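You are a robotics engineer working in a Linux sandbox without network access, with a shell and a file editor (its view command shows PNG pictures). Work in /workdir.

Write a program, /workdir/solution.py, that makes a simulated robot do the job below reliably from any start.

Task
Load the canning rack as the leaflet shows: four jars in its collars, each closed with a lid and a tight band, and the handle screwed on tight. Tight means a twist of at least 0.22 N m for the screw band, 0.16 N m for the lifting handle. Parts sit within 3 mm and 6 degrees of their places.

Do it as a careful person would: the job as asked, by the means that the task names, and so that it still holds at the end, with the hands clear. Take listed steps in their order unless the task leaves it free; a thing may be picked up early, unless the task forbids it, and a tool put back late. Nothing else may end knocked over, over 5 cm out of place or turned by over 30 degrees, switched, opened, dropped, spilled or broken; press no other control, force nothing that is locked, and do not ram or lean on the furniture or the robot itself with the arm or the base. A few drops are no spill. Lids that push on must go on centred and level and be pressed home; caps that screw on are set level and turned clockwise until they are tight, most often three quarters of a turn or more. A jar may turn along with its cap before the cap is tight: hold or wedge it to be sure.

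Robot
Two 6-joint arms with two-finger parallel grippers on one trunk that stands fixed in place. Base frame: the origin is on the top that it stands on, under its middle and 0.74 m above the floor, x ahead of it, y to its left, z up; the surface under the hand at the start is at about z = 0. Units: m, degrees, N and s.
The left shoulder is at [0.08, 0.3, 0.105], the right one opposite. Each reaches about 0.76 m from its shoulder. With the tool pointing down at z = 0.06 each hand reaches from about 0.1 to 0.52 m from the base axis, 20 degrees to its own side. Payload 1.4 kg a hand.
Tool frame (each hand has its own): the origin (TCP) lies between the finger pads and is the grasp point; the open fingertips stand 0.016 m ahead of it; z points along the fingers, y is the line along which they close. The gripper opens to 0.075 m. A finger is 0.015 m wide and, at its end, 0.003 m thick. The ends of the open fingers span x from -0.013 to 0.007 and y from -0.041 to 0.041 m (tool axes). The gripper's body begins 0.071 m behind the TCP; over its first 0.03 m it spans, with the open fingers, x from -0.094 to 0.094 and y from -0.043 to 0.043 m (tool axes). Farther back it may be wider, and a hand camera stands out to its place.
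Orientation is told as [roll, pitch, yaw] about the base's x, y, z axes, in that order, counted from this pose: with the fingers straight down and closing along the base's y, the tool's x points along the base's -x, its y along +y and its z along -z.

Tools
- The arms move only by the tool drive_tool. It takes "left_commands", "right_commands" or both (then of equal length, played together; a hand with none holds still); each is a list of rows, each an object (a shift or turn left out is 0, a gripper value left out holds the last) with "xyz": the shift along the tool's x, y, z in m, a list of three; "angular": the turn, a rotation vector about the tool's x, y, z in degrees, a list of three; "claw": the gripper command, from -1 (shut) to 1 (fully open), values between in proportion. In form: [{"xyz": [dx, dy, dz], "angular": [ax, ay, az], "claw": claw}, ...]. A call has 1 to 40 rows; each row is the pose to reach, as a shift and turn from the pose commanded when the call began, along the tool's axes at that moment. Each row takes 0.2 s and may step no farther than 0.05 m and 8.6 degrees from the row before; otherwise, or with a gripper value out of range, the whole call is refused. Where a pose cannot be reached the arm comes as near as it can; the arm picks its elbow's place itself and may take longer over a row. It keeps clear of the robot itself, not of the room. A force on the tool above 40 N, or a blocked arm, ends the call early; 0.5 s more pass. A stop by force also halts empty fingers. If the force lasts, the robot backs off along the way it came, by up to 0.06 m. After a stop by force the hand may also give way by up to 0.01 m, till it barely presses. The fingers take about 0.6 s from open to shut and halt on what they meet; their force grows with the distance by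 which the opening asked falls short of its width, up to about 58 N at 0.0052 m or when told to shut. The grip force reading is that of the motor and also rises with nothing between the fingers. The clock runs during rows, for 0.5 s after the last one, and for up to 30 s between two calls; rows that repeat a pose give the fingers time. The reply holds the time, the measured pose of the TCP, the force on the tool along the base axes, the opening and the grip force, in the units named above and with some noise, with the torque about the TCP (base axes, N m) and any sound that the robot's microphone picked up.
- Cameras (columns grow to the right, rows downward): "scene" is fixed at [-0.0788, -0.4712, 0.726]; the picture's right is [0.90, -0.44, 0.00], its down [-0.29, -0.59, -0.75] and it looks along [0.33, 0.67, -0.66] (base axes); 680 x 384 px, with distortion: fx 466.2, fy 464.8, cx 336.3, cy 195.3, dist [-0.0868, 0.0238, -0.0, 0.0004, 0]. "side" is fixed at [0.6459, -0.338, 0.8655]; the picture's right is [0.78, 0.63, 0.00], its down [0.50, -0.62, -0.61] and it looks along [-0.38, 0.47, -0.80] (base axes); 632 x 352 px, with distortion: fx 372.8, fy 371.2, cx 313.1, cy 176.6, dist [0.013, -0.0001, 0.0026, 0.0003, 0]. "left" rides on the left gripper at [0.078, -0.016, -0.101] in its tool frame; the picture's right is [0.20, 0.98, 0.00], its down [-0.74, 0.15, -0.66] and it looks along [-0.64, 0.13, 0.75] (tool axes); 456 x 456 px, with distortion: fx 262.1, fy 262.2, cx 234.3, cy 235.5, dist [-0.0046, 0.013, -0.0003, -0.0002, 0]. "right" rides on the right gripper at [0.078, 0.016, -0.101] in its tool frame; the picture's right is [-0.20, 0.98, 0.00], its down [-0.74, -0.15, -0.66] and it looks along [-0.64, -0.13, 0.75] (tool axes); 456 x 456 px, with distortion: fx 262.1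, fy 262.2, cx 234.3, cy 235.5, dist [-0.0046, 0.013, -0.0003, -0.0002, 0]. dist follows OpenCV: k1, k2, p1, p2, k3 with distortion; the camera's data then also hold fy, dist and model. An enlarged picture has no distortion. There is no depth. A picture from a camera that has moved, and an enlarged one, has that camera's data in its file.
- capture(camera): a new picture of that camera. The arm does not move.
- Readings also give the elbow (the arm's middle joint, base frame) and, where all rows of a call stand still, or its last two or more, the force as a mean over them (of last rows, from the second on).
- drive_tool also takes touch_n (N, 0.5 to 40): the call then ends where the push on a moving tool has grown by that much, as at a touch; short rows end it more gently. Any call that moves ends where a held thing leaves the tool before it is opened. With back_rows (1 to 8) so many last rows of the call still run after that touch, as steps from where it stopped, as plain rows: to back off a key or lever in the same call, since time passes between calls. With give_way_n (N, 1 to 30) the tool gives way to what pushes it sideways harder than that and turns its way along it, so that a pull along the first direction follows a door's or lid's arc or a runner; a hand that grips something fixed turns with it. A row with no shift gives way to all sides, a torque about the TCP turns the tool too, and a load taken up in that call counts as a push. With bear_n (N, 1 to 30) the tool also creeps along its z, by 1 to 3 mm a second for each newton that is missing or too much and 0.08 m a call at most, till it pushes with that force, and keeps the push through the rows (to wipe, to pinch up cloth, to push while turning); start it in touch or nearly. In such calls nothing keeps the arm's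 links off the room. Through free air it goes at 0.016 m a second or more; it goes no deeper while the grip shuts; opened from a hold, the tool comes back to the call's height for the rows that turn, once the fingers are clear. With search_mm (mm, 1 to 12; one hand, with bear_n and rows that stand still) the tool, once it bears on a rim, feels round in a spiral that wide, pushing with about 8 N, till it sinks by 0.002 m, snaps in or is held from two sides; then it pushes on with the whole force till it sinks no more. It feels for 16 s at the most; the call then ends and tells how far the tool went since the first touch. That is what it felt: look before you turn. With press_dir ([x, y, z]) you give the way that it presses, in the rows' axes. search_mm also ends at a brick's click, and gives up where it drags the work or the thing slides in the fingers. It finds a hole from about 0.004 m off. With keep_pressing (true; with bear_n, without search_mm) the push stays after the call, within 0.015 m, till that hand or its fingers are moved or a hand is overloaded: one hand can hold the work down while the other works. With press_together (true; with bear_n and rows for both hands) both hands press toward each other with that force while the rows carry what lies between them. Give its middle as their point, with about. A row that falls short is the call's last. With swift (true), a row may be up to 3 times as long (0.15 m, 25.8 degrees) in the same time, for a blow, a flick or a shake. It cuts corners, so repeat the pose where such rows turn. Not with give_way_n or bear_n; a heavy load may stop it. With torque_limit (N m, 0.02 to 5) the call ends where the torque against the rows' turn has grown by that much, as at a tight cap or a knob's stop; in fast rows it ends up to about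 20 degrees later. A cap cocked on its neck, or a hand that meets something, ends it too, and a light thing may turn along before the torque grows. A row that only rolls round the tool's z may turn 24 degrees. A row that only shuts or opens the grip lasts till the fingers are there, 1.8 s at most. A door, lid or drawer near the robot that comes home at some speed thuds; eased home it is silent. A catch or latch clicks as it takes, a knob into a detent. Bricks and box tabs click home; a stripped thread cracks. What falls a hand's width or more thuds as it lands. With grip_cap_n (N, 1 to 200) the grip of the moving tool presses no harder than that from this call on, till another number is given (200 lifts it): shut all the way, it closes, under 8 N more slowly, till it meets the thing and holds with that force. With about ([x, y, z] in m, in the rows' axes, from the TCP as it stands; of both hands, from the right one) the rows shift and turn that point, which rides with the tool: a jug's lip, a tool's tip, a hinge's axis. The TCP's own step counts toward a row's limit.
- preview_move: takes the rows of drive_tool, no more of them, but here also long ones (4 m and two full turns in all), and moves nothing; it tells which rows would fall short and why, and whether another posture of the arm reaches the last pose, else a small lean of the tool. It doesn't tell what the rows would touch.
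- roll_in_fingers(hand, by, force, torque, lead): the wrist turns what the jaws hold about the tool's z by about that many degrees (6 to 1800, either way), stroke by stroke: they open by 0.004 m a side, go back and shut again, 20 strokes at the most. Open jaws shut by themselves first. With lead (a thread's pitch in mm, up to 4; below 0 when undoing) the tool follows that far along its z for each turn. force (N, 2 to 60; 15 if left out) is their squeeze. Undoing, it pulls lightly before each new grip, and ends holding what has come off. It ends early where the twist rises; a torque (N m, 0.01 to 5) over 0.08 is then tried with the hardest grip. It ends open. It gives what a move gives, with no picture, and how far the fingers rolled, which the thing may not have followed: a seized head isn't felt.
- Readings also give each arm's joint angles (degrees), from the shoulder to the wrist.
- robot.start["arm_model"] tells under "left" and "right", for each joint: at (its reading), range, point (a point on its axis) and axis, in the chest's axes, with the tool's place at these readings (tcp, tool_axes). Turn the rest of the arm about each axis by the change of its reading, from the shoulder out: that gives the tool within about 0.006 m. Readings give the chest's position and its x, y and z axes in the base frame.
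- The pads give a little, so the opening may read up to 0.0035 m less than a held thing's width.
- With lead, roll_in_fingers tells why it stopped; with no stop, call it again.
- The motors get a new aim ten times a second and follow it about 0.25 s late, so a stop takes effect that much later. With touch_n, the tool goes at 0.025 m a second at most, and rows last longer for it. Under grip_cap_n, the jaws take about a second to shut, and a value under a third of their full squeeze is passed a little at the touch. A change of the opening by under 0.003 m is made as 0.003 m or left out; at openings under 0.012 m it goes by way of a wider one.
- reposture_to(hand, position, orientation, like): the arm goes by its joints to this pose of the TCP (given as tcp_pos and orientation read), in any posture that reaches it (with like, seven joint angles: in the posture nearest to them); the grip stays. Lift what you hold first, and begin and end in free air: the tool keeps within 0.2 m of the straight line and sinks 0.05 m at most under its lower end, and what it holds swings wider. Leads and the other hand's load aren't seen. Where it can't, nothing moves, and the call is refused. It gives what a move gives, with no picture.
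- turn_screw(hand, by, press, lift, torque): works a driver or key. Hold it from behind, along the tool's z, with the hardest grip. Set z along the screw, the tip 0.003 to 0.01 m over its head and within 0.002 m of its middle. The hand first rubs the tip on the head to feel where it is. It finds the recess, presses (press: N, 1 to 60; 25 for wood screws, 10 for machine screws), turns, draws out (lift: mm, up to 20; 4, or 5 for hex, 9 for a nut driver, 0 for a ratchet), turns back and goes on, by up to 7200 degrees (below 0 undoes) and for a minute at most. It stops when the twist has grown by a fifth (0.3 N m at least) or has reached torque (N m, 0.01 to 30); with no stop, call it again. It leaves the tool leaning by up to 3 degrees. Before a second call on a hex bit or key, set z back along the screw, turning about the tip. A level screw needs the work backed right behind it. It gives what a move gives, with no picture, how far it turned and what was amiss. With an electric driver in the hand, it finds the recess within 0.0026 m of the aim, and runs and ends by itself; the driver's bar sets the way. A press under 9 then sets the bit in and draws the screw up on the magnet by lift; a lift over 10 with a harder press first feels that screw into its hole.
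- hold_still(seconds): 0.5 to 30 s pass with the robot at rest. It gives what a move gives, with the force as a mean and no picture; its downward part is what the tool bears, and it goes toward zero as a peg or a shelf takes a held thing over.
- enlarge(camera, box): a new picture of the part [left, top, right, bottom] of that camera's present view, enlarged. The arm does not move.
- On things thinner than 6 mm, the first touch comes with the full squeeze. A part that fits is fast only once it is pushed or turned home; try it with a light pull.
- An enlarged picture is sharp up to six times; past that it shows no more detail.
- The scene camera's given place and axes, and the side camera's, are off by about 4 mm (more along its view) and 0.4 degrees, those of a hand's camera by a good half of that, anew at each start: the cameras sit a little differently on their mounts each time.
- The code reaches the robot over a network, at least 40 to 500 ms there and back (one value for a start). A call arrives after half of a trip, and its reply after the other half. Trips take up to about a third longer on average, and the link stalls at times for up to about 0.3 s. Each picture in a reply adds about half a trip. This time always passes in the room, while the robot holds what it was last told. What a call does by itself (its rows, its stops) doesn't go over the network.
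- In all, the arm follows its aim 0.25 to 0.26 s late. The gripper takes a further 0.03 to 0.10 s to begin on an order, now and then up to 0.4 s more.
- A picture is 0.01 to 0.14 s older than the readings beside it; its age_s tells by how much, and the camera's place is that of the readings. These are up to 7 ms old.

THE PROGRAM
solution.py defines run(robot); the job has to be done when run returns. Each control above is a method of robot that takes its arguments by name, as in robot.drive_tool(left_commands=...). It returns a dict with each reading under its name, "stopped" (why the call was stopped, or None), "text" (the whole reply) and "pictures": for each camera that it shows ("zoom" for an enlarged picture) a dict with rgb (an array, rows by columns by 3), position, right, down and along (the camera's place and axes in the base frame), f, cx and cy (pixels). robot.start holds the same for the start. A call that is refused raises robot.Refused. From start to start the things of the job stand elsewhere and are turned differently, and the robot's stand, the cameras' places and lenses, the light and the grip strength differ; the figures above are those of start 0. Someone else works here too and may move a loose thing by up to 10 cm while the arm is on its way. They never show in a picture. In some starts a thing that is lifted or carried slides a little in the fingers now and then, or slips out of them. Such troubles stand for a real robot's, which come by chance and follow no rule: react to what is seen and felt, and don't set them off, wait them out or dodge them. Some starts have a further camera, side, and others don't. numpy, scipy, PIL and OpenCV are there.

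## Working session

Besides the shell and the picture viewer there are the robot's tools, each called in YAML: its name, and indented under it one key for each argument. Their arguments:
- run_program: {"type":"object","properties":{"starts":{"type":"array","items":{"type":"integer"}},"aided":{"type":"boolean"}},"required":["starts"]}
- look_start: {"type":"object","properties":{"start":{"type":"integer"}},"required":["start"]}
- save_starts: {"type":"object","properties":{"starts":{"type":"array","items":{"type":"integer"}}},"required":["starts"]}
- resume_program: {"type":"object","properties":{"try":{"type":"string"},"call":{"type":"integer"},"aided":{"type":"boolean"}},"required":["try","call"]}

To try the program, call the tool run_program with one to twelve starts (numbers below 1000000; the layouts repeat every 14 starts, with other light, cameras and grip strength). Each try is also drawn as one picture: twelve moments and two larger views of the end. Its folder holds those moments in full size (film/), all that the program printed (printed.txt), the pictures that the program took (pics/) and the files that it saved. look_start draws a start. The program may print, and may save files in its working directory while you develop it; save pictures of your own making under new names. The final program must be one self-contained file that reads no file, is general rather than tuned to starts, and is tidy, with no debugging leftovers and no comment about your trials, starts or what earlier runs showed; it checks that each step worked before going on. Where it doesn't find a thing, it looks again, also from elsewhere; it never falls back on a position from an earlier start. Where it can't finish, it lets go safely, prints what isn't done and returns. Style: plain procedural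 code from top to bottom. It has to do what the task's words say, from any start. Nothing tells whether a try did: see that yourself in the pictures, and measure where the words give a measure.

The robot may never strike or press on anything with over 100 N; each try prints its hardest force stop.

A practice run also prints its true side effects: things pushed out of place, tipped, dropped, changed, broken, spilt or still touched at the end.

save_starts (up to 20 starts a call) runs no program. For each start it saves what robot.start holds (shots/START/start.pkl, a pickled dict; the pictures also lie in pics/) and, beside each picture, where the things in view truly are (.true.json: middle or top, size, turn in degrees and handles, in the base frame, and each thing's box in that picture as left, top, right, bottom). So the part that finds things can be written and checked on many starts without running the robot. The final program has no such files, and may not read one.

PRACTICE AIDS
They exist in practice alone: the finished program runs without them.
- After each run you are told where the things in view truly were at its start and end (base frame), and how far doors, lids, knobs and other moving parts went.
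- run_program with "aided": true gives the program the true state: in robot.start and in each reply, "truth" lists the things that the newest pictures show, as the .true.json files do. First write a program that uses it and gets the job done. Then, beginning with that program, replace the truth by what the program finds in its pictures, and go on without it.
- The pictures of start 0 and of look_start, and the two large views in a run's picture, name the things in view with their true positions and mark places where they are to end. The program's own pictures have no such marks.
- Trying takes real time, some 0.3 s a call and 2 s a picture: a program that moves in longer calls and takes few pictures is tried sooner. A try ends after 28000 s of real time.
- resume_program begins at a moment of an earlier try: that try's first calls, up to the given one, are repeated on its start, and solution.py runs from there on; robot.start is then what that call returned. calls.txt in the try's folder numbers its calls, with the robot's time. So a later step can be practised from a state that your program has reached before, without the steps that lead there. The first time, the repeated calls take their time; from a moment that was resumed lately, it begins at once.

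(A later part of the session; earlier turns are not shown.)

```bash
cd /workdir; cat src/p0_head.py src/p1_kin.py
```

```text
"""Loads the canning rack as its leaflet shows: jars, lids, screw bands, then the lifting handle.

Units are metres and radians unless a name says otherwise. A pose is a pair (position, axes), the
axes being the columns of a rotation matrix. "Read" poses are those that the motors report; all
others are true poses, got from the read ones through a calibration on the rack's hole pattern.
"""
import cv2
import numpy as np
from scipy import ndimage
from scipy.optimize import least_squares, linear_sum_assignment
from scipy.spatial import cKDTree
from scipy.spatial.transform import Rotation

# The robot.
HANDS = ("left", "right")
SIDE = {"left": 1, "right": -1}
BASE_X, BASE_Y = 0.06, 0.3
SHOULDER_OUT, SHOULDER_UP = 0.02, 0.105
UPPER_ARM, FOREARM, WRIST_LINK = 0.264, 0.25224, 0.0741
ELBOW_KINK = np.arctan2(0.06, 0.245)
WRIST_TO_TCP = np.array([0.044, 0.0, 0.1662])
JOINT_LOW = np.radians([-140, -88, 2, -88, -88, -118])
JOINT_HIGH = np.radians([140, 118, 175, 88, 88, 118])
JOINT_STIFFNESS = np.array([160, 200, 160, 14, 12, 8.0])
SAG = np.radians([0, 1.3, 0.3, 0, 0, 0])  # how far each joint gives unread, per metre of reach
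TOOL_DOWN = np.diag([-1.0, 1.0, -1.0])
CAMERA_PLACE = np.array([0.0782, -0.0162, -0.1006])
CAMERA_RIGHT = np.array([0.203, 0.9792, 0.0])
CAMERA_ALONG = np.array([-0.6425, 0.1331, 0.7546])
OPENING = 0.075
UP = np.array([0.0, 0.0, 1.0])
FINGER_CORNERS = np.array([[x, y, z] for x, thick, z in (
    (0.007, 0.003, 0.016), (-0.008, 0.003, 0.016), (0.007, 0.031, -0.06), (-0.096, 0.031, -0.058)) for y in (0, thick)])

# The rack and its parts.
HOLE_PITCH, HOLE_ROWS = 0.01262, 12
PLATE_TOP, PLATE_HALF = 0.005, 0.085
COLLAR_OFFSET, COLLAR_INNER, COLLAR_OUTER, COLLAR_TOP = 0.0458, 0.0293, 0.032, 0.0245
BOSS_RADIUS, BOSS_TOP, STUD_TOP = 0.01, 0.012, 0.023

PEDESTAL_TOP = 0.024
RADIUS = {"collar": 0.033, "jar": 0.028, "lid": 0.0235, "band": 0.027}
HEIGHT = {"collar": 0.025, "jar": 0.064, "lid": 0.004, "band": 0.014}
SEAT = {"collar": 0.0, "jar": 0.004, "lid": 0.066, "band": 0.057, "handle": 0.012}  # height of the foot when in place
THREAD_TRAVEL = 0.005

# How each part is held: how high up on it, how far ahead of the TCP, the opening beforehand, force, width.
GRIPS = {"jar": {"height": 0.04, "ahead": 0.005, "opening": 0.075, "force": 25, "width": 0.0555},
         "lid": {"height": 0.002, "ahead": 0.007, "opening": 0.066, "force": 12, "width": 0.0455},
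         "band": {"height": 0.007, "ahead": 0.0095, "opening": 0.072, "force": 25, "width": 0.053},
         "handle": {"height": 0.045, "ahead": 0.006, "opening": 0.036, "force": 30, "width": 0.009},
         "knob": {"height": 0.097, "ahead": 0.001, "opening": 0.056, "force": 30, "width": 0.029}}
HANDLE_LENGTH, KNOB_MIDDLE, KNOB_RADIUS = 0.11, 0.013, 0.015

# Each part is round about an axis. Its rims: height, radius, and the range of the cosine to the line of
# sight within which the rim shows. Its flanks: height and radius at both ends.
RIMS = {"jar": [(0.059, 0.0203, -0.3, 1), (0.064, 0.02, -1, 0), (0.064, 0.0235, -0.3, 1), (0.001, 0.0275, -1, -0.3)],
        "lid": [(0.0025, 0.0235, -1, 1), (0.0035, 0.0097, -1, 1)],
        "band": [(0.014, 0.0188, -1, 1), (0.014, 0.0259, -1, 1), (0.0, 0.027, -1, -0.3)],
        "collar": [(COLLAR_TOP, COLLAR_INNER, -1, 1), (COLLAR_TOP, COLLAR_OUTER, -1, 1)],
        "handle": [(0.0, 0.009, -1, 0), (0.014, 0.009, -1, 0), (0.11, 0.008, -1, 0)]}
FLANKS = {"jar": [(0.006, 0.028, 0.046, 0.028)],
          "handle": [(0.001, 0.009, 0.013, 0.009), (0.018, 0.005, 0.08, 0.005), (0.085, 0.009, 0.0905, 0.0147),
                     (0.0915, 0.0147, 0.1025, 0.0147), (0.1035, 0.0147, 0.109, 0.009)]}

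# ---------------------------------------------------------------- geometry and kinematics

def turn(vector):
    """The rotation matrix of a rotation vector."""
    return cv2.Rodrigues(np.array(vector, float))[0]


def turn_between(a, b):
    """The rotation vector, in base axes, that takes the axes a to the axes b."""
    return Rotation.from_matrix(b @ a.T).as_rotvec()


def unit(v):
    return v / np.linalg.norm(v, axis=-1, keepdims=True)


def wrap(angle):
    return (angle + np.pi) % (2 * np.pi) - np.pi


def at_height(point, z):
    return np.array([point[0], point[1], z])


def tool_axes(yaw, lean=0.0):
    """Fingers down and closing level; the camera looks toward yaw, and lean tips the fingers that way."""
    return turn(UP * yaw) @ turn([0, -lean, 0]) @ TOOL_DOWN


def arm_base(hand):
    return np.array([BASE_X, SIDE[hand] * BASE_Y, 0.0])


def bearing(hand, point):
    """Direction and level distance of a point from the arm's base."""
    d = point[:2] - arm_base(hand)[:2]
    return np.arctan2(d[1], d[0]), np.hypot(*d)


def forward(hand, q):
    """The TCP's pose at the joint angles q (base, shoulder, elbow, wrist pitch, wrist yaw, roll)."""
    slopes = np.array([q[1], q[1] + q[2] - ELBOW_KINK, q[1] + q[2] + q[3]])
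    lengths = np.array([UPPER_ARM, FOREARM, WRIST_LINK])
    swing = turn(UP * q[0])
    wrist = swing @ [SHOULDER_OUT + lengths @ np.sin(slopes), 0, SHOULDER_UP + lengths @ np.cos(slopes)]
    axes = swing @ turn([0, slopes[2], 0]) @ turn([q[4], 0, 0]) @ turn(UP * q[5])
    return arm_base(hand) + wrist + axes @ WRIST_TO_TCP, axes


def inverse(hand, pose):
    """Joint angles for a pose, elbow up; the elbow's is below its range where the pose is too far."""
    wrist = pose[0] - pose[1] @ WRIST_TO_TCP - arm_base(hand)
    swing = np.arctan2(wrist[1], wrist[0])
    m = turn(-UP * swing) @ pose[1]
    slope = np.arctan2(m[0, 2], m[2, 2]) % (2 * np.pi)
    out = np.hypot(wrist[0], wrist[1]) - SHOULDER_OUT - WRIST_LINK * np.sin(slope)
    up = wrist[2] - SHOULDER_UP - WRIST_LINK * np.cos(slope)
    cosine = (out ** 2 + up ** 2 - UPPER_ARM ** 2 - FOREARM ** 2) / (2 * UPPER_ARM * FOREARM)
    bend = np.arccos(np.clip(cosine, -1, 1))
    shoulder = np.arctan2(out, up) - np.arctan2(FOREARM * np.sin(bend), UPPER_ARM + FOREARM * np.cos(bend))
    elbow = bend + ELBOW_KINK if cosine < 1 else 1 - cosine
    return np.array([swing, shoulder, elbow, slope - shoulder - elbow,
                     -np.arcsin(m[1, 2]), np.arctan2(m[1, 0], m[1, 1])])


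def true_pose(hand, errors, read):
    """Where the TCP truly is at a read pose. errors: six joint offsets, the base's tilt and shift."""
    position, axes = forward(hand, inverse(hand, read) + errors[:6] + SAG * bearing(hand, read[0])[1])
    tilt = turn([errors[6], errors[7], 0])
    return arm_base(hand) + errors[8:11] + tilt @ (position - arm_base(hand)), tilt @ axes


def joints_for(arm, pose):
    """The joint readings at which the TCP is truly at this pose."""
    hand, errors = arm["hand"], arm["errors"]
    tilt = turn([errors[6], errors[7], 0]).T
    level = arm_base(hand) + tilt @ (pose[0] - arm_base(hand) - errors[8:11]), tilt @ pose[1]
    q = inverse(hand, level) - errors[:6]
    return q - SAG * bearing(hand, forward(hand, q)[0])[1]


def joint_room(q):
    """How far the tightest joint is from its end; a nearly stretched elbow counts as near its end."""
    return min(np.min(q - JOINT_LOW), np.min(JOINT_HIGH - q), (q[2] - ELBOW_KINK - np.radians(12)) / 2)


def camera_mount(hand, errors):
    """The hand camera's pose in the tool frame. errors[11:] are its shift and turn on the mount."""
    mirror = np.array([1, SIDE[hand], 1])
    along = unit(CAMERA_ALONG * mirror)
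    down = unit(np.cross(along, CAMERA_RIGHT * mirror * SIDE[hand]))
    axes = np.stack([np.cross(down, along), down, along], 1)
    return CAMERA_PLACE * mirror + errors[11:14], turn(errors[14:17]) @ axes


def compose(a, b):
    return a[0] + a[1] @ b[0], a[1] @ b[1]


def invert(a):
    return -a[1].T @ a[0], a[1].T


def read_pose(reply, hand):
    angles = Rotation.from_euler("xyz", reply[hand + "_orientation"], degrees=True)
    return np.array(reply[hand + "_tcp_pos"], float), angles.as_matrix() @ TOOL_DOWN
```

```bash
cd /workdir; cat src/p2_vision.py
```

```text
# ---------------------------------------------------------------- pictures

def make_view(picture, pose):
    """A picture together with its lens and the pose of its camera."""
    lens = np.array([[picture["f"], 0, picture["cx"]], [0, picture.get("fy", picture["f"]), picture["cy"]],
                     [0, 0, 1]], float)
    return {"rgb": np.asarray(picture["rgb"], np.float32), "lens": lens, "pose": pose,
            "dist": np.array(picture.get("dist", np.zeros(5)), float)}


def fixed_view(picture):
    axes = np.stack([picture["right"], picture["down"], picture["along"]], 1)
    return make_view(picture, (np.array(picture["position"], float), Rotation.from_matrix(axes).as_matrix()))


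def project(view, points):
    """Pixel positions of points; those behind the camera or far to its side land outside the picture."""
    local = (np.asarray(points) - view["pose"][0]) @ view["pose"][1]
    depth = np.maximum(local[..., 2], 1e-6)
    x, y = np.clip(local[..., 0] / depth, -2, 2), np.clip(local[..., 1] / depth, -2, 2)
    k1, k2, p1, p2, k3 = view["dist"]
    r2 = x * x + y * y
    gain = 1 + r2 * (k1 + r2 * (k2 + r2 * k3))
    u = x * gain + 2 * p1 * x * y + p2 * (r2 + 2 * x * x)
    v = y * gain + 2 * p2 * x * y + p1 * (r2 + 2 * y * y)
    lens = view["lens"]
    return np.stack([lens[0, 0] * u + lens[0, 2], lens[1, 1] * v + lens[1, 2]], -1)


def sight_lines(view, pixels):
    flat = cv2.undistortPoints(np.asarray(pixels, float).reshape(-1, 1, 2), view["lens"], view["dist"])
    return unit(np.c_[flat.reshape(-1, 2), np.ones(len(flat))]) @ view["pose"][1].T


def on_level(view, pixels, z):
    """Where the sight lines through pixels meet the level z."""
    lines = sight_lines(view, pixels)
    return view["pose"][0] + lines * ((z - view["pose"][0][2]) / lines[:, 2])[:, None]


def sample(image, pixels):
    """The picture's values at pixel positions given as a rows by columns by 2 array."""
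    pixels = pixels.astype(np.float32)
    return cv2.remap(image, pixels[..., 0], pixels[..., 1], cv2.INTER_CUBIC, borderMode=cv2.BORDER_REPLICATE)


def in_picture(view, pixels, border=1):
    rows, columns = view["rgb"].shape[:2]
    return np.all((pixels >= border) & (pixels <= np.array([columns, rows]) - 1 - border), -1)


def level_grid(centre, half, step):
    """Points of a level square about centre: rows run along x and columns along y."""
    ticks = np.arange(-round(half / step), round(half / step) + 1) * step
    return np.asarray(centre) + np.stack(np.broadcast_arrays(ticks[:, None], ticks[None, :], 0.0), -1)


def circle(radius, count):
    angles = np.arange(count) * 2 * np.pi / count
    return radius * np.stack([np.cos(angles), np.sin(angles), 0 * angles], 1)


# ---------------------------------------------------------------- the rack's holes

def find_holes(view, centre, half):
    """Pixel positions of dark dots of the holes' size on the level of the rack's plate."""
    step = 0.0005
    grid = level_grid(at_height(centre, PLATE_TOP), half, step)
    pixels = project(view, grid)
    grey = np.maximum(sample(view["rgb"], pixels).mean(2), 0) + 8
    shade = np.log(grey)
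    smooth = cv2.GaussianBlur(shade, (0, 0), 2.2)
    blob = cv2.GaussianBlur(shade, (0, 0), 5.8) - cv2.GaussianBlur(shade, (0, 0), 2.9)
    inside = ndimage.minimum_filter(in_picture(view, pixels), 17, mode="constant")
    inside[:10], inside[-10:], inside[:, :10], inside[:, -10:] = False, False, False, False
    ring = np.round(circle(8.5, 12)).astype(int)
    down, across = np.mgrid[-7:8, -7:8]
    dots = []
    for row, column in zip(*np.nonzero((blob == ndimage.maximum_filter(blob, 9)) & (blob > 0.05) & inside)):
        around = np.sort(smooth[row + ring[:, 0], column + ring[:, 1]])
        if around[0] - smooth[row, column] < 0.3:
            continue
        light, dark = np.exp(around[3]), np.exp(smooth[row, column])
        patch = grey[row - 7:row + 8, column - 7:column + 8]
        weight = np.clip(0.75 - (patch - dark) / (light - dark), 0, 0.5) * (np.hypot(down, across) < 7.2)
        shift = np.array([(weight * down).sum(), (weight * across).sum(), 0]) / weight.sum()
        dots.append(grid[row, column] + shift * step)
    return project(view, np.array(dots).reshape(-1, 3))


def grow_lattice(points, seed, side):
    """Number the points that lie on the square lattice through seed with this side, growing outward."""
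    mapping = np.array([[side[0], -side[1], seed[0]], [side[1], side[0], seed[1]], [0, 0, 1]])
    for reach, slack in ((1.5, 0.2), (2.5, 0.2), (4, 0.2), (6, 0.2), (9, 0.17), (16, 0.14), (16, 0.1)):
        exact = cv2.perspectiveTransform(points[None], np.linalg.inv(mapping))[0]
        index = np.round(exact)
        good = (np.hypot(*(exact - index).T) < slack) & (np.hypot(*index.T) < reach)
        design = np.c_[index[good], np.ones(good.sum())]
        if good.sum() < 3 or np.linalg.matrix_rank(design) < 3:
            return np.zeros(len(points), bool), index
        mapping = np.vstack([np.linalg.lstsq(design, points[good], rcond=None)[0].T, [0, 0, 1]])
        if good.sum() >= 14 and np.linalg.svd(index[good] - index[good].mean(0))[1][1] > 4:
            mapping = cv2.findHomography(index[good], points[good])[0]
        if mapping is None or abs(np.linalg.det(mapping)) < 1e-9:
            return np.zeros(len(points), bool), index
    return good, index


def hole_is_hidden(places, eye):
    """Whether holes (in the rack's frame) are missing or hidden from the eye by the boss or a collar."""
    hidden = (np.abs(places[:, :2]).max(1) > HOLE_PITCH * HOLE_ROWS / 2) | (np.hypot(*places[:, :2].T) < BOSS_RADIUS)
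    at_rim = places + (eye - places) * (COLLAR_TOP - PLATE_TOP) / (eye[2] - PLATE_TOP)
    for collar in collar_places((np.zeros(3), np.eye(3))):
        foot, rim = np.hypot(*(places - collar)[:, :2].T), np.hypot(*(at_rim - collar)[:, :2].T)
        hidden |= (np.minimum(foot, rim) < COLLAR_OUTER) & (np.maximum(foot, rim) > COLLAR_INNER)
    return hidden


def collar_places(rack):
    corners = np.array([[1, 1, 0], [-1, 1, 0], [-1, -1, 0], [1, -1, 0]]) * COLLAR_OFFSET
    return rack[0] + corners @ rack[1].T


def solve_camera(view, points, pixels, guess):
    """The camera pose that sees points at pixels, and the median error in pixels."""
    shift, axes = invert(guess)
    spin, shift = cv2.Rodrigues(axes)[0], shift.reshape(3, 1).copy()
    keep = np.ones(len(points), bool)
    for _ in range(3):
        _, spin, shift = cv2.solvePnP(points[keep], pixels[keep], view["lens"], view["dist"], spin, shift, True)
        pose = invert((shift.ravel(), turn(spin.ravel())))
        error = np.hypot(*(project({**view, "pose": pose}, points) - pixels).T)
        keep = error < max(3 * np.median(error), 0.15)
    return pose, np.median(error)


def sight_rack(view, centre, half, known=None, trusted=True):
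    """The rack's pose as this view has it, from the holes near centre; None if they do not tell.

    The pose has all six freedoms, so that it shows the error of the camera's pose as well. An earlier
    pose settles which of the four like sides is which and, if trusted, a count of the rows left in doubt.
    """
    pixels = find_holes(view, centre, half)
    if len(pixels) < 10:
        return None
    points = on_level(view, pixels, PLATE_TOP)[:, :2]
    gaps, near = cKDTree(points).query(points, 4)
    misfit = np.abs(gaps[:, 1:3] / HOLE_PITCH - 1).max(1)
    seeds = np.argsort(misfit + 0.1 * np.abs(gaps[:, 3] / HOLE_PITCH - 1))[:12]
    good, index = max((grow_lattice(points, points[k], points[near[k, 1]] - points[k]) for k in seeds),
                      key=lambda fit: fit[0].sum())
    if good.sum() < 10:
        return None
    points, pixels = points[good], pixels[good]
    lattice = np.c_[index[good] * HOLE_PITCH, np.full(len(points), PLATE_TOP)]
    affine = np.linalg.lstsq(np.c_[lattice[:, :2], np.ones(len(points))], points, rcond=None)[0]
    rough = at_height(affine[2], 0), turn(UP * np.arctan2(affine[0, 1], affine[0, 0]))
    eye, error = solve_camera(view, lattice, pixels, compose(invert(rough), view["pose"]))
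    found = compose(view["pose"], invert(eye))
    if error > 0.6 or found[1][2, 2] < np.cos(np.radians(12)) or abs(found[0][2]) > 0.04:
        return None
    choices = []
    for i in np.arange(-HOLE_ROWS, HOLE_ROWS) + 0.5:
        for j in np.arange(-HOLE_ROWS, HOLE_ROWS) + 0.5:
            middle = np.array([i, j, 0]) * HOLE_PITCH
            if (np.abs(lattice - middle).max(1) > HOLE_PITCH * HOLE_ROWS / 2).sum() > 3:
                continue
            place = found[0] + found[1] @ middle
            misses = hole_is_hidden(lattice - middle, eye[0] - middle).sum()
            moved = known is None or not trusted or np.hypot(*(place - known[0])[:2]) > HOLE_PITCH / 2
            choices.append((misses + 3.5 * moved, misses, place))
    choices.sort(key=lambda choice: choice[0])
    if not choices or choices[0][1] > 0.15 * len(lattice) or (choices[1:] and choices[1][0] - choices[0][0] < 3):
        return None
    quarters = [found[1] @ turn(UP * k * np.pi / 2) for k in range(4)]
    axes = max(quarters, key=lambda m: m[:, 0] @ (np.eye(3) if known is None else known[1])[:, 0])
    return choices[0][2], axes


def levelled(pose):
    return at_height(pose[0], 0), turn(UP * np.arctan2(pose[1][1, 0] - pose[1][0, 1], pose[1][0, 0] + pose[1][1, 1]))



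# ---------------------------------------------------------------- outlines

def edges_of(view):
    """The picture's thin edges, as unit vectors at twice the angle of their normals; faint ones shorter."""
    if "edges" not in view:
        blur = np.clip(view["lens"][0, 0] / 350, 1.0, 2.2)
        shade = cv2.GaussianBlur(np.log(view["rgb"] + 20), (0, 0), blur)
        slope = cv2.Sobel(shade, -1, 1, 0, scale=blur / 8) + 1j * cv2.Sobel(shade, -1, 0, 1, scale=blur / 8)
        doubled = (slope ** 2).sum(2)
        size, normal = np.sqrt(np.abs(doubled)), np.exp(0.5j * np.angle(doubled))
        pixels = np.dstack(np.meshgrid(np.arange(size.shape[1]), np.arange(size.shape[0])))
        across = np.dstack([normal.real, normal.imag])
        ridge = (size >= sample(size, pixels + across)) & (size > sample(size, pixels - across))
        edges = normal ** 2 * ridge * np.clip(size / 0.06, 0, 1) * np.abs(across).max(2) ** -1
        view["edges"] = np.dstack([edges.real, edges.imag]).astype(np.float32)
    return view["edges"]


def edge_support(view, points, tangents, slack):
    """For each point of an outline: about 1 if an edge runs along it within slack pixels, else about 0."""
    field = cv2.GaussianBlur(edges_of(view), (0, 0), slack) * np.float32(np.sqrt(2 * np.pi) * slack)
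    pixels = project(view, points)
    way = project(view, points + 1e-4 * tangents) - pixels
    doubled = np.exp(2j * np.arctan2(way[..., 0], -way[..., 1]))
    found = np.stack([ndimage.map_coordinates(field[..., k], [pixels[..., 1], pixels[..., 0]], order=1) for k in (0, 1)])
    return np.clip(found[0] * doubled.real + found[1] * doubled.imag, -1, 1)


def outline(kind, places, axes, eye):
    """Points and tangents of the outline that a part shows the eye, for arrays of its place and axis."""
    angles = (np.arange(32) + 0.5) * np.pi / 16
    marks = [(height, radius, np.cos(angle), np.sin(angle), 0, 0) for height, radius, low, high in RIMS[kind]
             for angle in angles[::1 if radius > 0.012 else 2] if low <= np.cos(angle) <= high]
    for low, first, high, last in FLANKS.get(kind, []):
        marks += [(low + part * (high - low), first + part * (last - first), 0, side, 1, (last - first) / (high - low))
                  for part in np.linspace(0, 1, int((high - low) / 0.006) + 3) for side in (-1, 1)]
    height, radius, cosine, sine, flank, slope = np.array(marks).T[..., None]
    axes = np.asarray(axes)[..., None, :]
    middles = np.asarray(places)[..., None, :] + height * axes
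    along = ((middles - eye) * axes).sum(-1, keepdims=True)
    off = middles - eye - along * axes
    grazing = np.clip((slope * along - radius) / np.linalg.norm(off, axis=-1, keepdims=True), -1, 1)
    cosine, sine = np.where(flank, grazing, cosine), np.where(flank, sine * np.sqrt(1 - grazing ** 2), sine)
    outward = cosine * unit(off) + sine * np.cross(axes, unit(off))
    return middles + radius * outward, np.where(flank, axes + slope * outward, np.cross(axes, outward))


def hand_mask(view):
    """Which pixels of a hand camera's picture show the hand itself."""
    if "mask" not in view:
        mask = np.zeros(view["rgb"].shape[:2], np.uint8)
        own = {**view, "pose": camera_mount(view["hand"], np.zeros(17))}
        half = view["opening"] / 2
        corners = [(FINGER_CORNERS + [0, half, 0]) * [1, side, 1] for side in (-1, 1)]
        corners.append(np.array([[x, y, -0.058] for x in (0.007, -0.5) for y in (-0.1, 0.1)] + [[0.007, 0, -0.09]]))
        for each in corners:
            cv2.fillConvexPoly(mask, cv2.convexHull(project(own, each).astype(np.int32)), 1)
        view["mask"] = ndimage.distance_transform_edt(mask == 0) < 0.04 * view["lens"][0, 0]
    return view["mask"]


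def lookup(view, image, points):
    """An image's values at the pixels where the view has these points; zero outside the picture."""
    pixels = project(view, points)
    return ndimage.map_coordinates(image, [pixels[..., 1] + 0.5, pixels[..., 0] + 0.5], order=0, prefilter=False)


def outline_score(view, kind, places, axes, slack):
    """The mean support of a part's outline; what the view cannot see of it counts for nothing."""
    points, tangents = outline(kind, places, axes, view["pose"][0])
    return (edge_support(view, points, tangents, slack) * lookup(view, ~hand_mask(view), points)).mean(-1)


def climb(score, count, pixels):
    """The values, count of them, at which score(values, slack) is highest, and that score.

    The search goes from coarse to fine; a value of one stands for a move of about that many pixels.
    """
    ticks = np.stack(np.meshgrid(*[np.arange(-2, 3)] * count), -1).reshape(-1, count)
    values, scale = np.zeros(count), 1.0
    while scale * pixels > 0.15:
        scores = score(values + scale * ticks, max(1.0, 1.2 * scale * pixels))
        values = values + scale * ticks[scores.argmax()]
        scale /= 2
    return values, scores.max()


def fit_part(view, part, shifts=np.eye(3)[:2], depth=False, swings=(), pivot=0.0):
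    """The part fitted to the view from a close guess, with its score.

    It may move along shifts, with depth also toward the camera, and swing about the point pivot up its axis.
    """
    kind, axis = part["kind"], part["axis"]
    sight = part["place"] + axis * RIMS[kind][0][0] - view["pose"][0]
    pixel = np.linalg.norm(sight) / view["lens"][0, 0]
    step = max(1.5 * pixel, 0.001)
    shifts = np.array([step * shift for shift in shifts] + [0.012 * sight] * depth).reshape(-1, 3)
    swings = np.reshape(swings, (-1, 3)) * step / 0.05

    def placed(values):
        turned = unit(axis + values[..., len(shifts):] @ swings)
        return part["place"] + values[..., :len(shifts)] @ shifts + (axis - turned) * pivot, turned

    values, score = climb(lambda values, slack: outline_score(view, kind, *placed(values), slack),
                          len(shifts) + len(swings), step / pixel)
    return {**part, **dict(zip(("place", "axis"), placed(values))), "score": score}


def fit_resting(view, part, depth=False):
    """fit_part for a part that stands or lies on something level."""
    if part["axis"][2] > 0.5:
        return fit_part(view, part, depth=depth)
    return fit_part(view, part, swings=np.cross(UP, part["axis"]), pivot=HANDLE_LENGTH / 2)


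def upright(kind, place):
    return {"kind": kind, "place": np.asarray(place, float), "axis": UP}


# ---------------------------------------------------------------- colours and finding parts

def chroma_of(view):
    """Log ratios of red to green and of green to blue."""
    shade = np.log(cv2.GaussianBlur(view["rgb"], (0, 0), 1.2) + 8)
    return shade[..., :2] - shade[..., 1:]


def bench_chroma(views):
    """The commonest warm chroma in these views, which is the bench's."""
    chroma = np.concatenate([chroma_of(view)[~hand_mask(view)][::7] for view in views])
    counts, first, second = np.histogram2d(*chroma.T, [np.arange(0, 0.6, 0.01), np.arange(0.18, 1, 0.01)])
    row, column = np.unravel_index(ndimage.gaussian_filter(counts, 3).argmax(), counts.shape)
    return np.array([first[row], second[column]]) + 0.005


def colours_of(view, bench):
    """Masks of the colours that tell the parts apart, judged against the bench's chroma."""
    red, yellow = np.moveaxis(chroma_of(view) - bench, 2, 0)
    hue = red - 0.35 * yellow
    grey = cv2.GaussianBlur(view["rgb"].mean(2), (0, 0), 1.2)
    free = ~hand_mask(view)
    glare = view["rgb"][..., 0] > 238
    wood = free & (hue < 0.08) & (hue > -0.07 - 0.07 * glare) & (yellow > -0.1) & (yellow < 0.45)
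    light = np.median(grey[wood]) if wood.any() else 128
    return {"wood": wood & (grey > 0.25 * light), "red": free & (hue > 0.25),
            "gold": free & (hue < -0.065) & (yellow > -0.2), "dark": free & (grey < 0.5 * light) & (yellow < 0.05),
            "grey": free & (yellow < -0.12) & (hue < 0.1)}


def share(view, mask, places, offsets):
    """For each place, the share of the points at these offsets from it that have the mask's colour."""
    return lookup(view, mask, np.asarray(places)[..., None, :] + offsets).mean(-1)


def has_colour(view, colours, kind, places):
    """Whether an upright part standing at each of these places fits the colours that the view has there."""
    if kind == "jar":
        return share(view, colours["red"], places, np.r_[circle(0.014, 8) + UP * 0.055, circle(0.014, 8) + UP * 0.03]) > 0.4
    if kind == "lid":
        return share(view, colours["gold"], places, np.r_[circle(0.017, 10), circle(0.005, 6)] + UP * 0.004) > 0.6
    return share(view, colours["gold"], places, circle(0.0225, 16) + UP * 0.014) > 0.45


def level_places(view, z, stride):
    """Points of the level z behind every stride-th pixel, up to 65 degrees off the vertical."""
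    rows, columns = np.nonzero(~hand_mask(view)[::stride, ::stride])
    lines = sight_lines(view, stride * np.c_[columns, rows])
    lines = lines[lines[:, 2] < -np.cos(np.radians(65))]
    return view["pose"][0] + lines * ((z - view["pose"][0][2]) / lines[:, 2:])


def best_fits(view, kind, places, axes, least):
    """Fits from the best of these guesses that lie apart from each other."""
    found = []
    scores = outline_score(view, kind, places, axes, 1.6) if len(places) else np.zeros(0)
    while len(scores) and scores.max() > 0.75 * least and len(found) < 8:
        best = scores.argmax()
        found.append(fit_resting(view, {"kind": kind, "place": places[best], "axis": axes[best]}))
        scores[np.linalg.norm(places - places[best], axis=1) < (0.13 if kind == "handle" else 0.035)] = 0
    return [part for part in found if part["score"] > least]


def find_round_parts(view, colours):
    found = []
    for kind, z in (("jar", 0), ("lid", PEDESTAL_TOP), ("lid", 0), ("band", 0)):
        top = UP * RIMS[kind][0][0]
        places = level_places(view, z + top[2], 2) - top
        places = places[has_colour(view, colours, kind, places)]
        found += best_fits(view, kind, places, np.tile(UP, (len(places), 1)), 0.3)
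    return found


def find_handle(view, colours):
    """The handle lies on its black knob and its socket; its axis runs from the socket to the knob."""
    knobs = level_places(view, KNOB_RADIUS, 3)
    knobs = knobs[(share(view, colours["dark"], knobs, circle(0.007, 8)) > 0.7)
                  & (share(view, colours["dark"], knobs, circle(0.026, 12)) < 0.55)]
    axes = unit(circle(1, 120) + UP * 0.06)
    sockets = knobs[:, None] - axes * (HANDLE_LENGTH - KNOB_MIDDLE)
    shaft = np.linspace(0.005, 0.075, 8)[:, None] * axes[:, None]
    beside = np.concatenate([shaft + side * np.cross(UP, axes)[:, None] for side in (-0.016, 0.016)], 1)
    fitting = (share(view, colours["grey"], sockets, shaft) > 0.6) & (share(view, colours["wood"], sockets, beside) > 0.3)
    return best_fits(view, "handle", sockets[fitting], np.broadcast_to(axes, sockets.shape)[fitting], 0.3)
```

```bash
cd /workdir; cat src/p3_motion.py src/p4_map.py
```

```text
# ---------------------------------------------------------------- moving and looking

def make_arms(robot):
    """Each arm's state; the latest reply is shared between them."""
    reply = dict(robot.start)
    views = {hand: make_view(robot.start["pictures"][hand], None) for hand in HANDS}
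    return {hand: {"robot": robot, "hand": hand, "errors": np.zeros(17), "reply": reply, "lens": view["lens"],
                   "pixels": np.array(view["rgb"].shape[1::-1]), "held": None} for hand, view in views.items()}


def reading(arm, name):
    return arm["reply"][arm["hand"] + "_" + name]


def tcp_pose(arm):
    return true_pose(arm["hand"], arm["errors"], read_pose(arm["reply"], arm["hand"]))


def joints_now(arm):
    return inverse(arm["hand"], read_pose(arm["reply"], arm["hand"]))


def reaches(arm, pose, room=0.02):
    return joint_room(joints_for(arm, pose)) > room


def within_reach(arm, pose):
    """The pose, shifted toward the middle of the arm's range by as much as it needs."""
    direction, distance = bearing(arm["hand"], pose[0])
    step = 0.005 * np.sign(0.28 - distance) * np.array([np.cos(direction), np.sin(direction), 0])
    shifted = [(pose[0] + count * step, pose[1]) for count in range(int(abs(0.28 - distance) / 0.005) + 1)]
    return next((each for each in shifted if reaches(arm, each, 0.05)), shifted[-1])


def drive(arm, rows, **options):
    arm["reply"].update(arm["robot"].drive_tool(**{arm["hand"] + "_commands": rows}, **options))
    return arm["reply"]["stopped"]


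def row_to(start, pose):
    """The drive_tool row that leads from one pose to another."""
    return {"xyz": ((pose[0] - start[0]) @ start[1]).tolist(),
            "angular": np.degrees(turn_between(start[1], pose[1]) @ start[1]).tolist()}


def joint_path(corners, step=np.radians(2)):
    path = [corners[0]]
    for a, b in zip(corners, corners[1:]):
        path.extend(np.linspace(a, b, int(np.abs(b - a).max() / step) + 2)[1:])


def follow(arm, corners, stride=0.04, claw=None, **options):
    """Move through these joint angles, easing in and out. Returns why it stopped, or None."""
    path = joint_path([joints_now(arm)] + list(corners))
    poses = [forward(arm["hand"], q) for q in path]
    steps = [max(np.linalg.norm(b[0] - a[0]) / stride, np.linalg.norm(turn_between(a[1], b[1])) / np.radians(7.8))
             for a, b in zip(poses, poses[1:])]
    progress = np.r_[0, np.cumsum(steps)]
    ease = min(0.5, progress[-1] / 3)
    marks = np.r_[np.linspace(ease, progress[-1] - ease, int(progress[-1] - 2 * ease) + 2), progress[-1]]
    poses = [forward(arm["hand"], [np.interp(mark, progress, angle) for angle in path.T]) for mark in marks]
    start = forward(arm["hand"], path[0])
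    while poses:
        batch, poses = poses[:40], poses[40:]
        rows = [row_to(start, pose) for pose in batch]
        stopped = drive(arm, rows if claw is None else [{**row, "claw": claw} for row in rows], **options)
        if stopped:
            return stopped
        start = batch[-1]
    return None


def slide(arm, pose, stride=0.02, **options):
    """Move in a straight line to a pose near by. Returns why it stopped, or None."""
    start = tcp_pose(arm)
    spin = turn_between(start[1], pose[1])
    parts = np.linspace(0, 1, int(np.linalg.norm(pose[0] - start[0]) / 0.02) + 2)[1:]
    corners = [joints_for(arm, (start[0] + part * (pose[0] - start[0]), turn(part * spin) @ start[1])) for part in parts]
    return follow(arm, corners, stride, **options)


def settle(arm, pose, within=0.0007, tries=4):
    """Work the joints' friction out until the TCP rests at the pose; returns the distance left."""
    aim = forward(arm["hand"], joints_for(arm, pose))
    for attempt in range(tries + 1):
        now = read_pose(arm["reply"], arm["hand"])
        gap, twist = np.linalg.norm(aim[0] - now[0]), np.linalg.norm(turn_between(now[1], aim[1]))
        if attempt == tries or (gap < within and twist < np.radians(0.6)):
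            return gap
        if gap > 0.01 or twist > np.radians(4):
            slide(arm, pose)
        else:
            part = 1 if gap > 0.0025 else 0.7
            drive(arm, [{name: [part * value for value in values] for name, values in row_to(now, aim).items()}] * 2)


def claw_for(opening):
    return float(np.clip(2 * opening / OPENING - 1, -1, 1))


def set_fingers(arm, opening, **options):
    drive(arm, [{"claw": claw_for(opening)}] * 2, **options)


def camera_pose(arm):
    return compose(tcp_pose(arm), camera_mount(arm["hand"], arm["errors"]))


def look(arm, box=None):
    """A new view from the hand's camera, of the whole picture or of an enlarged box."""
    robot, hand = arm["robot"], arm["hand"]
    if box is None:
        picture = robot.capture(camera=hand)["pictures"][hand]
    else:
        picture = robot.enlarge(camera=hand, box=[int(value) for value in box])["pictures"]["zoom"]
    return {**make_view(picture, camera_pose(arm)), "hand": hand, "read": read_pose(arm["reply"], hand),
            "opening": reading(arm, "gripper_width")}


def look_at(arm, point, half):
    """An enlarged view of what lies within half of a point."""
    whole = {"lens": arm["lens"], "dist": np.zeros(5), "pose": camera_pose(arm)}
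    size = np.clip(arm["lens"][0, 0] * half / (np.asarray(point) - whole["pose"][0]).dot(whole["pose"][1][:, 2]), 40, 220)
    middle = np.clip(project(whole, point), size, arm["pixels"] - size)
    return look(arm, np.r_[middle - size, middle + size])


def looking_pose(arm, point, height, lean, twist=0.0, off=np.radians(20)):
    """The pose at this height from which the camera has the point that far off the fingers' direction."""
    axes = tool_axes(bearing(arm["hand"], point)[0], lean) @ turn(UP * twist)
    sight, camera = axes @ [-np.sin(off), 0, np.cos(off)], axes @ (CAMERA_PLACE * [1, 0, 1])
    return point - camera + sight * (height + camera[2] - point[2]) / sight[2], axes


# ---------------------------------------------------------------- what stands where

MAP_STEP = 0.005
MAP_GRID = level_grid([0.3, 0, 0], 1.05, MAP_STEP)[100:-100]


def map_value(layer, points):
    cells = (np.asarray(points)[..., :2] - MAP_GRID[0, 0, :2]) / MAP_STEP
    return ndimage.map_coordinates(layer, np.moveaxis(cells, -1, 0), order=1, mode="nearest")


def distance_to(cells):
    return MAP_STEP * ndimage.distance_transform_edt(~cells) if cells.any() else np.ones(cells.shape)


def bare_cells(view, colours):
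    """The map's cells in which this view sees the bare bench."""
    sight = MAP_GRID - view["pose"][0]
    steep = np.hypot(sight[..., 0], sight[..., 1]) < np.tan(np.radians(66)) * view["pose"][0][2]
    return steep & lookup(view, ndimage.binary_opening(colours["wood"], iterations=2), MAP_GRID)


def draw_map(world):
    """Distances to tall and to low obstacles. Tall is what lies off the bench or covers much of it."""
    labels = ndimage.label(world["bare"])[0]
    sizes = np.bincount(labels.ravel())[labels] * world["bare"]
    bench = np.zeros(labels.shape, np.uint8)
    cv2.fillConvexPoly(bench, cv2.convexHull(np.argwhere(sizes > 0.1 * sizes.max())[:, ::-1].astype(np.int32)), 1)
    own = np.zeros(labels.shape, bool)
    for centre in [arm_base(hand) for hand in HANDS] + [np.zeros(3)]:
        own |= np.linalg.norm(MAP_GRID - centre, axis=2) < 0.13
    covered = (sizes < 40) & ~own
    if world["rack"] is None:
        covered &= bench == 0
    else:
        covered &= np.abs((MAP_GRID - world["rack"][0]) @ world["rack"][1]).max(2) > PLATE_HALF + 0.015
    tall = covered & (distance_to(distance_to(~covered) > 0.06) < 0.085)
    for part in world["parts"]:
        near = np.linalg.norm(MAP_GRID - at_height(middle_of(part), 0), axis=2) < (0.065 if part["kind"] == "handle" else 0.04)
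        tall &= ~near
        covered &= ~near | (part["kind"] == "lid")
    world["to_tall"] = distance_to(tall) - distance_to(~tall)
    world["to_low"] = distance_to(ndimage.binary_opening(covered, iterations=2))


def middle_of(part):
    return part["place"] + part["axis"] * (HANDLE_LENGTH / 2 if part["kind"] == "handle" else 0)


def apart(a, b):
    return np.hypot(*(np.asarray(a) - b)[:2])


def over_rack(world, point, margin=0.0):
    return np.abs(((point - world["rack"][0]) @ world["rack"][1])[:2]).max() < PLATE_HALF + margin


def clashes(a, b):
    """Whether two sightings must be of one and the same thing."""
    kinds = {a["kind"], b["kind"]}
    return apart(middle_of(a), middle_of(b)) < (0.04 if "handle" not in kinds or len(kinds) == 1 else 0.025)


def is_gone(view, colours, part):
    """Whether the view shows the part's place well, and no such part in it."""
    around = part["place"] + circle(0.03, 8) + UP * 0.02
    if np.linalg.norm(part["place"] - view["pose"][0]) > 0.36 or not lookup(view, ~hand_mask(view), around).all():
        return False
    if part["kind"] == "handle":
        return share(view, colours["wood"], part["place"], np.linspace(0, 0.1, 8)[:, None] * part["axis"]) > 0.6
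    top = circle(RADIUS[part["kind"]] - 0.005, 12) + UP * 0.8 * HEIGHT[part["kind"]]
    other = colours["wood"] | colours["grey"] if part["kind"] == "lid" else colours["wood"]
    return share(view, other, part["place"], top) > 0.8 and not has_colour(view, colours, part["kind"], part["place"])


def note_parts(world, view):
    """Bring the list of loose parts up to date with what this view shows."""
    colours = colours_of(view, world["chroma"][view["hand"]])
    parts = [part for part in world["parts"] if not is_gone(view, colours, part)]
    eye = view["pose"][0]
    for part in find_round_parts(view, colours) + find_handle(view, colours):
        middle = middle_of(part)
        behind_load = any(top != "collar" for top in world["load"]) and over_rack(
            world, middle + (eye - middle) * (0.07 - middle[2]) / (eye[2] - middle[2]), 0.01)
        if over_rack(world, middle) or behind_load or map_value(world["bare"] * 1.0, middle + circle(0.05, 24)).mean() < 0.25:
            continue
        unusual = part["kind"] == "lid" and middle[2] < PEDESTAL_TOP / 2
        part["merit"] = part["score"] * min(1, 0.3 / np.linalg.norm(middle - eye)) * (0.85 if unusual else 1)
        if all(part["merit"] > other["merit"] for other in parts if clashes(part, other)):
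            parts = [other for other in parts if not clashes(part, other)] + [part]
    world["parts"] = parts


def note_bench(world, view):
    world["bare"] |= bare_cells(view, colours_of(view, world["chroma"][view["hand"]]))


def forget(world, part):
    world["parts"] = [other for other in world["parts"] if other is not part]


def slot_foot(world, slot, kind):
    return collar_places(world["rack"])[slot] + UP * SEAT[kind]


# ---------------------------------------------------------------- keeping clear

def hand_balls(hand, opening):
    """Balls (x, y, z, radius) that cover the hand, in the tool frame."""
    balls = [[x, y, -0.076, 0.017] for x in (-0.084, -0.046, -0.008) for y in (-0.032, 0, 0.032)]
    balls += [[-0.044, 0, z, 0.032] for z in (-0.11, -0.15, -0.19)]
    balls += [[0.076, -0.016 * SIDE[hand], -0.108, 0.024], [0.04, 0, -0.125, 0.02], [0.0, 0, -0.125, 0.02]]
    for part in np.linspace(0, 1, 7):
        radius = 0.002 + 0.012 * part
        for x in np.linspace(-0.006 - 0.078 * part, 0.007 - radius, 2 + int(3 * part)):
            balls += [[x, side * (opening / 2 + radius), 0.014 - 0.072 * part, radius] for side in (-1, 1)]
    return np.array(balls)


def part_balls(part):
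    """Balls that cover the underside of a part."""
    if part["kind"] == "handle":
        return np.array([[*(part["place"] + part["axis"] * along), radius] for along, radius in
                         ((0.007, 0.01), (0.03, 0.006), (0.05, 0.006), (0.07, 0.006), (0.097, 0.016))])
    across = unit(np.cross(part["axis"], [0, 1, 0.01]))
    frame = np.array([across, np.cross(part["axis"], across), part["axis"]])
    return np.c_[part["place"] + (circle(RADIUS[part["kind"]] - 0.006, 8) + UP * 0.006) @ frame, np.full(8, 0.006)]


def moved_part(pose, part):
    return {**part, "place": pose[0] + pose[1] @ part["place"], "axis": pose[1] @ part["axis"]}


def tool_balls(arm, opening=None, held=None):
    balls = hand_balls(arm["hand"], reading(arm, "gripper_width") if opening is None else opening)
    held = held or arm["held"]
    return balls if held is None else np.r_[balls, part_balls(held)]


def arm_balls(arm, q, balls):
    """The tool's balls, then the wrist motor's, then eight for the arm's links, in the base frame."""
    hand = arm["hand"]
    position, axes = true_pose(hand, arm["errors"], forward(hand, q))
    q = q + arm["errors"][:6]
    wrist = position - axes @ WRIST_TO_TCP
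    motor = wrist + axes @ turn(-UP * q[5]) @ [-0.052, 0, -0.016]
    swing = turn(UP * q[0])
    shoulder = arm_base(hand) + arm["errors"][8:11] + swing @ [SHOULDER_OUT, 0, SHOULDER_UP]
    elbow = shoulder + swing @ [np.sin(q[1]), 0, np.cos(q[1])] * UPPER_ARM
    knuckle = wrist - swing @ [np.sin(q[1:4].sum()), 0, np.cos(q[1:4].sum())] * WRIST_LINK
    links = np.r_[np.linspace(knuckle, elbow, 4), np.linspace(elbow, shoulder, 5)[1:]]
    return np.r_[np.c_[position + balls[:, :3] @ axes.T, balls[:, 3]], [[*motor, 0.048]], np.c_[links, np.full(8, 0.048)]]


def other_arm(world, arm):
    return world["arms"]["left" if arm["hand"] == "right" else "right"]


def obstacles_for(world, arm, spare=None, parked=False):
    """Posts (x, y, radius, top) for all but what stands at the point spare, and the other arm's balls."""
    posts = [[0, 0, 0.05, 1]] + [[*arm_base(hand)[:2], 0.05, 0.15] for hand in HANDS]
    for part in world["parts"]:
        if spare is not None and apart(middle_of(part), spare) < 0.025:
            continue
        if part["kind"] == "handle":
            posts += [[x, y, radius, z + radius] for x, y, z, radius in part_balls(part)]
        else:
            posts.append([*part["place"][:2], RADIUS[part["kind"]], part["place"][2] + HEIGHT[part["kind"]]])
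    if world["rack"] is not None:
        tall = SEAT["handle"] + HANDLE_LENGTH + THREAD_TRAVEL
        rack = [[*world["rack"][0][:2], 0.016, tall if world["handle_on"] else STUD_TOP]]
        for place, top in zip(collar_places(world["rack"]), world["load"]):
            rack += [[*place[:2], 0.046, PLATE_TOP], [*place[:2], RADIUS["collar"], HEIGHT["collar"]],
                     [*place[:2], RADIUS["jar"], SEAT[top] + HEIGHT[top]]]
        posts += [post for post in rack if spare is None or apart(post[:2], spare[:2]) > 0.02]
    other = other_arm(world, arm)
    q = joints_for(other, parking_pose(world, other)) if parked else joints_now(other)
    return np.array(posts), arm_balls(other, q, tool_balls(other))


def ball_gap(a, b):
    return (np.linalg.norm(a[:, None, :3] - b[:, :3], axis=2) - a[:, None, 3] - b[:, 3]).min()


def gaps(world, obstacles, balls):
    """The least gaps to the things near by, to the tall things, and to the robot's links."""
    posts, other = obstacles
    hand, radius = balls[:-8, :3], balls[:-8, 3]
    out = np.linalg.norm(hand[:, None, :2] - posts[:, :2], axis=2) - posts[:, 2]
    up = hand[:, 2:] - posts[:, 3]
    to_posts = np.hypot(np.maximum(out, 0), np.maximum(up, 0)) + np.minimum(np.maximum(out, up), 0)
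    to_low = np.maximum(map_value(world["to_low"], hand), hand[:, 2] - 0.008) + 0.005
    return ((np.minimum(to_posts.min(1), to_low) - radius).min(), (map_value(world["to_tall"], hand) - radius).min(),
            min(ball_gap(balls, other) - 0.015, ball_gap(balls[:-9], balls[-4:])))


def crowding(world, obstacles, balls):
    """A cost that is zero with room to spare and about four at a touch."""
    near, tall, links = gaps(world, obstacles, balls)
    return 4 * max(1 - near / 0.012, 0) ** 2 + 2 * max(1 - tall / 0.04, 0) + 4 * max(1 - links / 0.015, 0) ** 2


def stance(hand, swing, radius, z, lean):
    """A pose given by the degrees that the arm swings outward, its distance from the base, height and lean."""
    direction = SIDE[hand] * np.radians(swing)
    return (arm_base(hand) + [radius * np.cos(direction), radius * np.sin(direction), z],
            tool_axes(direction, np.radians(lean)))


def drawn_in(arm, pose, radius, z):
    """The pose drawn in to at most that radius and raised to at least that height."""
    direction, distance = bearing(arm["hand"], pose[0])
    position = pose[0] - max(distance - radius, 0) * np.array([np.cos(direction), np.sin(direction), 0])
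    return within_reach(arm, (at_height(position, max(position[2], z)), pose[1]))


def go_to(world, arm, pose, opening=None):
    """Move to a pose in free air by the clearest of a few ways."""
    obstacles, balls = obstacles_for(world, arm), tool_balls(arm, opening)
    start, goal = joints_now(arm), joints_for(arm, pose)
    ways = [[goal]]
    for radius, z in ((0.3, 0.15), (0.22, 0.17)):
        first, last = (joints_for(arm, drawn_in(arm, each, radius, z)) for each in (tcp_pose(arm), pose))
        ways += [[first, goal], [last, goal], [first, last, goal]]

    def cost(way):
        path = joint_path([start] + way, np.radians(4))
        places = [arm_balls(arm, q, balls) for q in path]
        lengths = [np.linalg.norm(b[:, :3] - a[:, :3], axis=1).max() for a, b in zip(places, places[1:])]
        costs = [crowding(world, obstacles, each) + 20 * max(0.085 - (each[:-8, 2] - each[:-8, 3]).min(), 0) for each in places]
        return np.dot(lengths, 0.5 + np.add(costs[1:], costs[:-1]) / 2) + 100 * (min(map(joint_room, way)) < 0)

    claw = None if opening is None else claw_for(opening)
    stopped = follow(arm, min(ways, key=cost), 0.03 if arm["held"] else 0.04, claw)
    if stopped and not arm["held"]:
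        raise RuntimeError(f"the {arm['hand']} arm was stopped on its way ({stopped})")
    return stopped


def over_bench(world, arm, pose):
    """Whether the hand at this pose is well clear of the walls and of all else that is tall."""
    balls = arm_balls(arm, joints_for(arm, pose), tool_balls(arm))[:-8]
    return (map_value(world["to_tall"], balls[:, :3]) - balls[:, 3]).min() > 0.015


def parking_pose(world, arm):
    """The arm drawn in and swung outward as far as there is room."""
    poses = [stance(arm["hand"], swing, 0.16, 0.17, 10) for swing in (80, 65, 50, 35, 20, 0)]
    return next((pose for pose in poses if over_bench(world, arm, pose)), poses[-1])


def park(world, arm):
    pose = parking_pose(world, arm)
    if np.linalg.norm(tcp_pose(arm)[0] - pose[0]) > 0.05:
        go_to(world, arm, pose)


def travel(world, arm, pose, opening=None):
    """Park the other arm, then go to a pose."""
    park(world, other_arm(world, arm))
    return go_to(world, arm, pose, opening)
```

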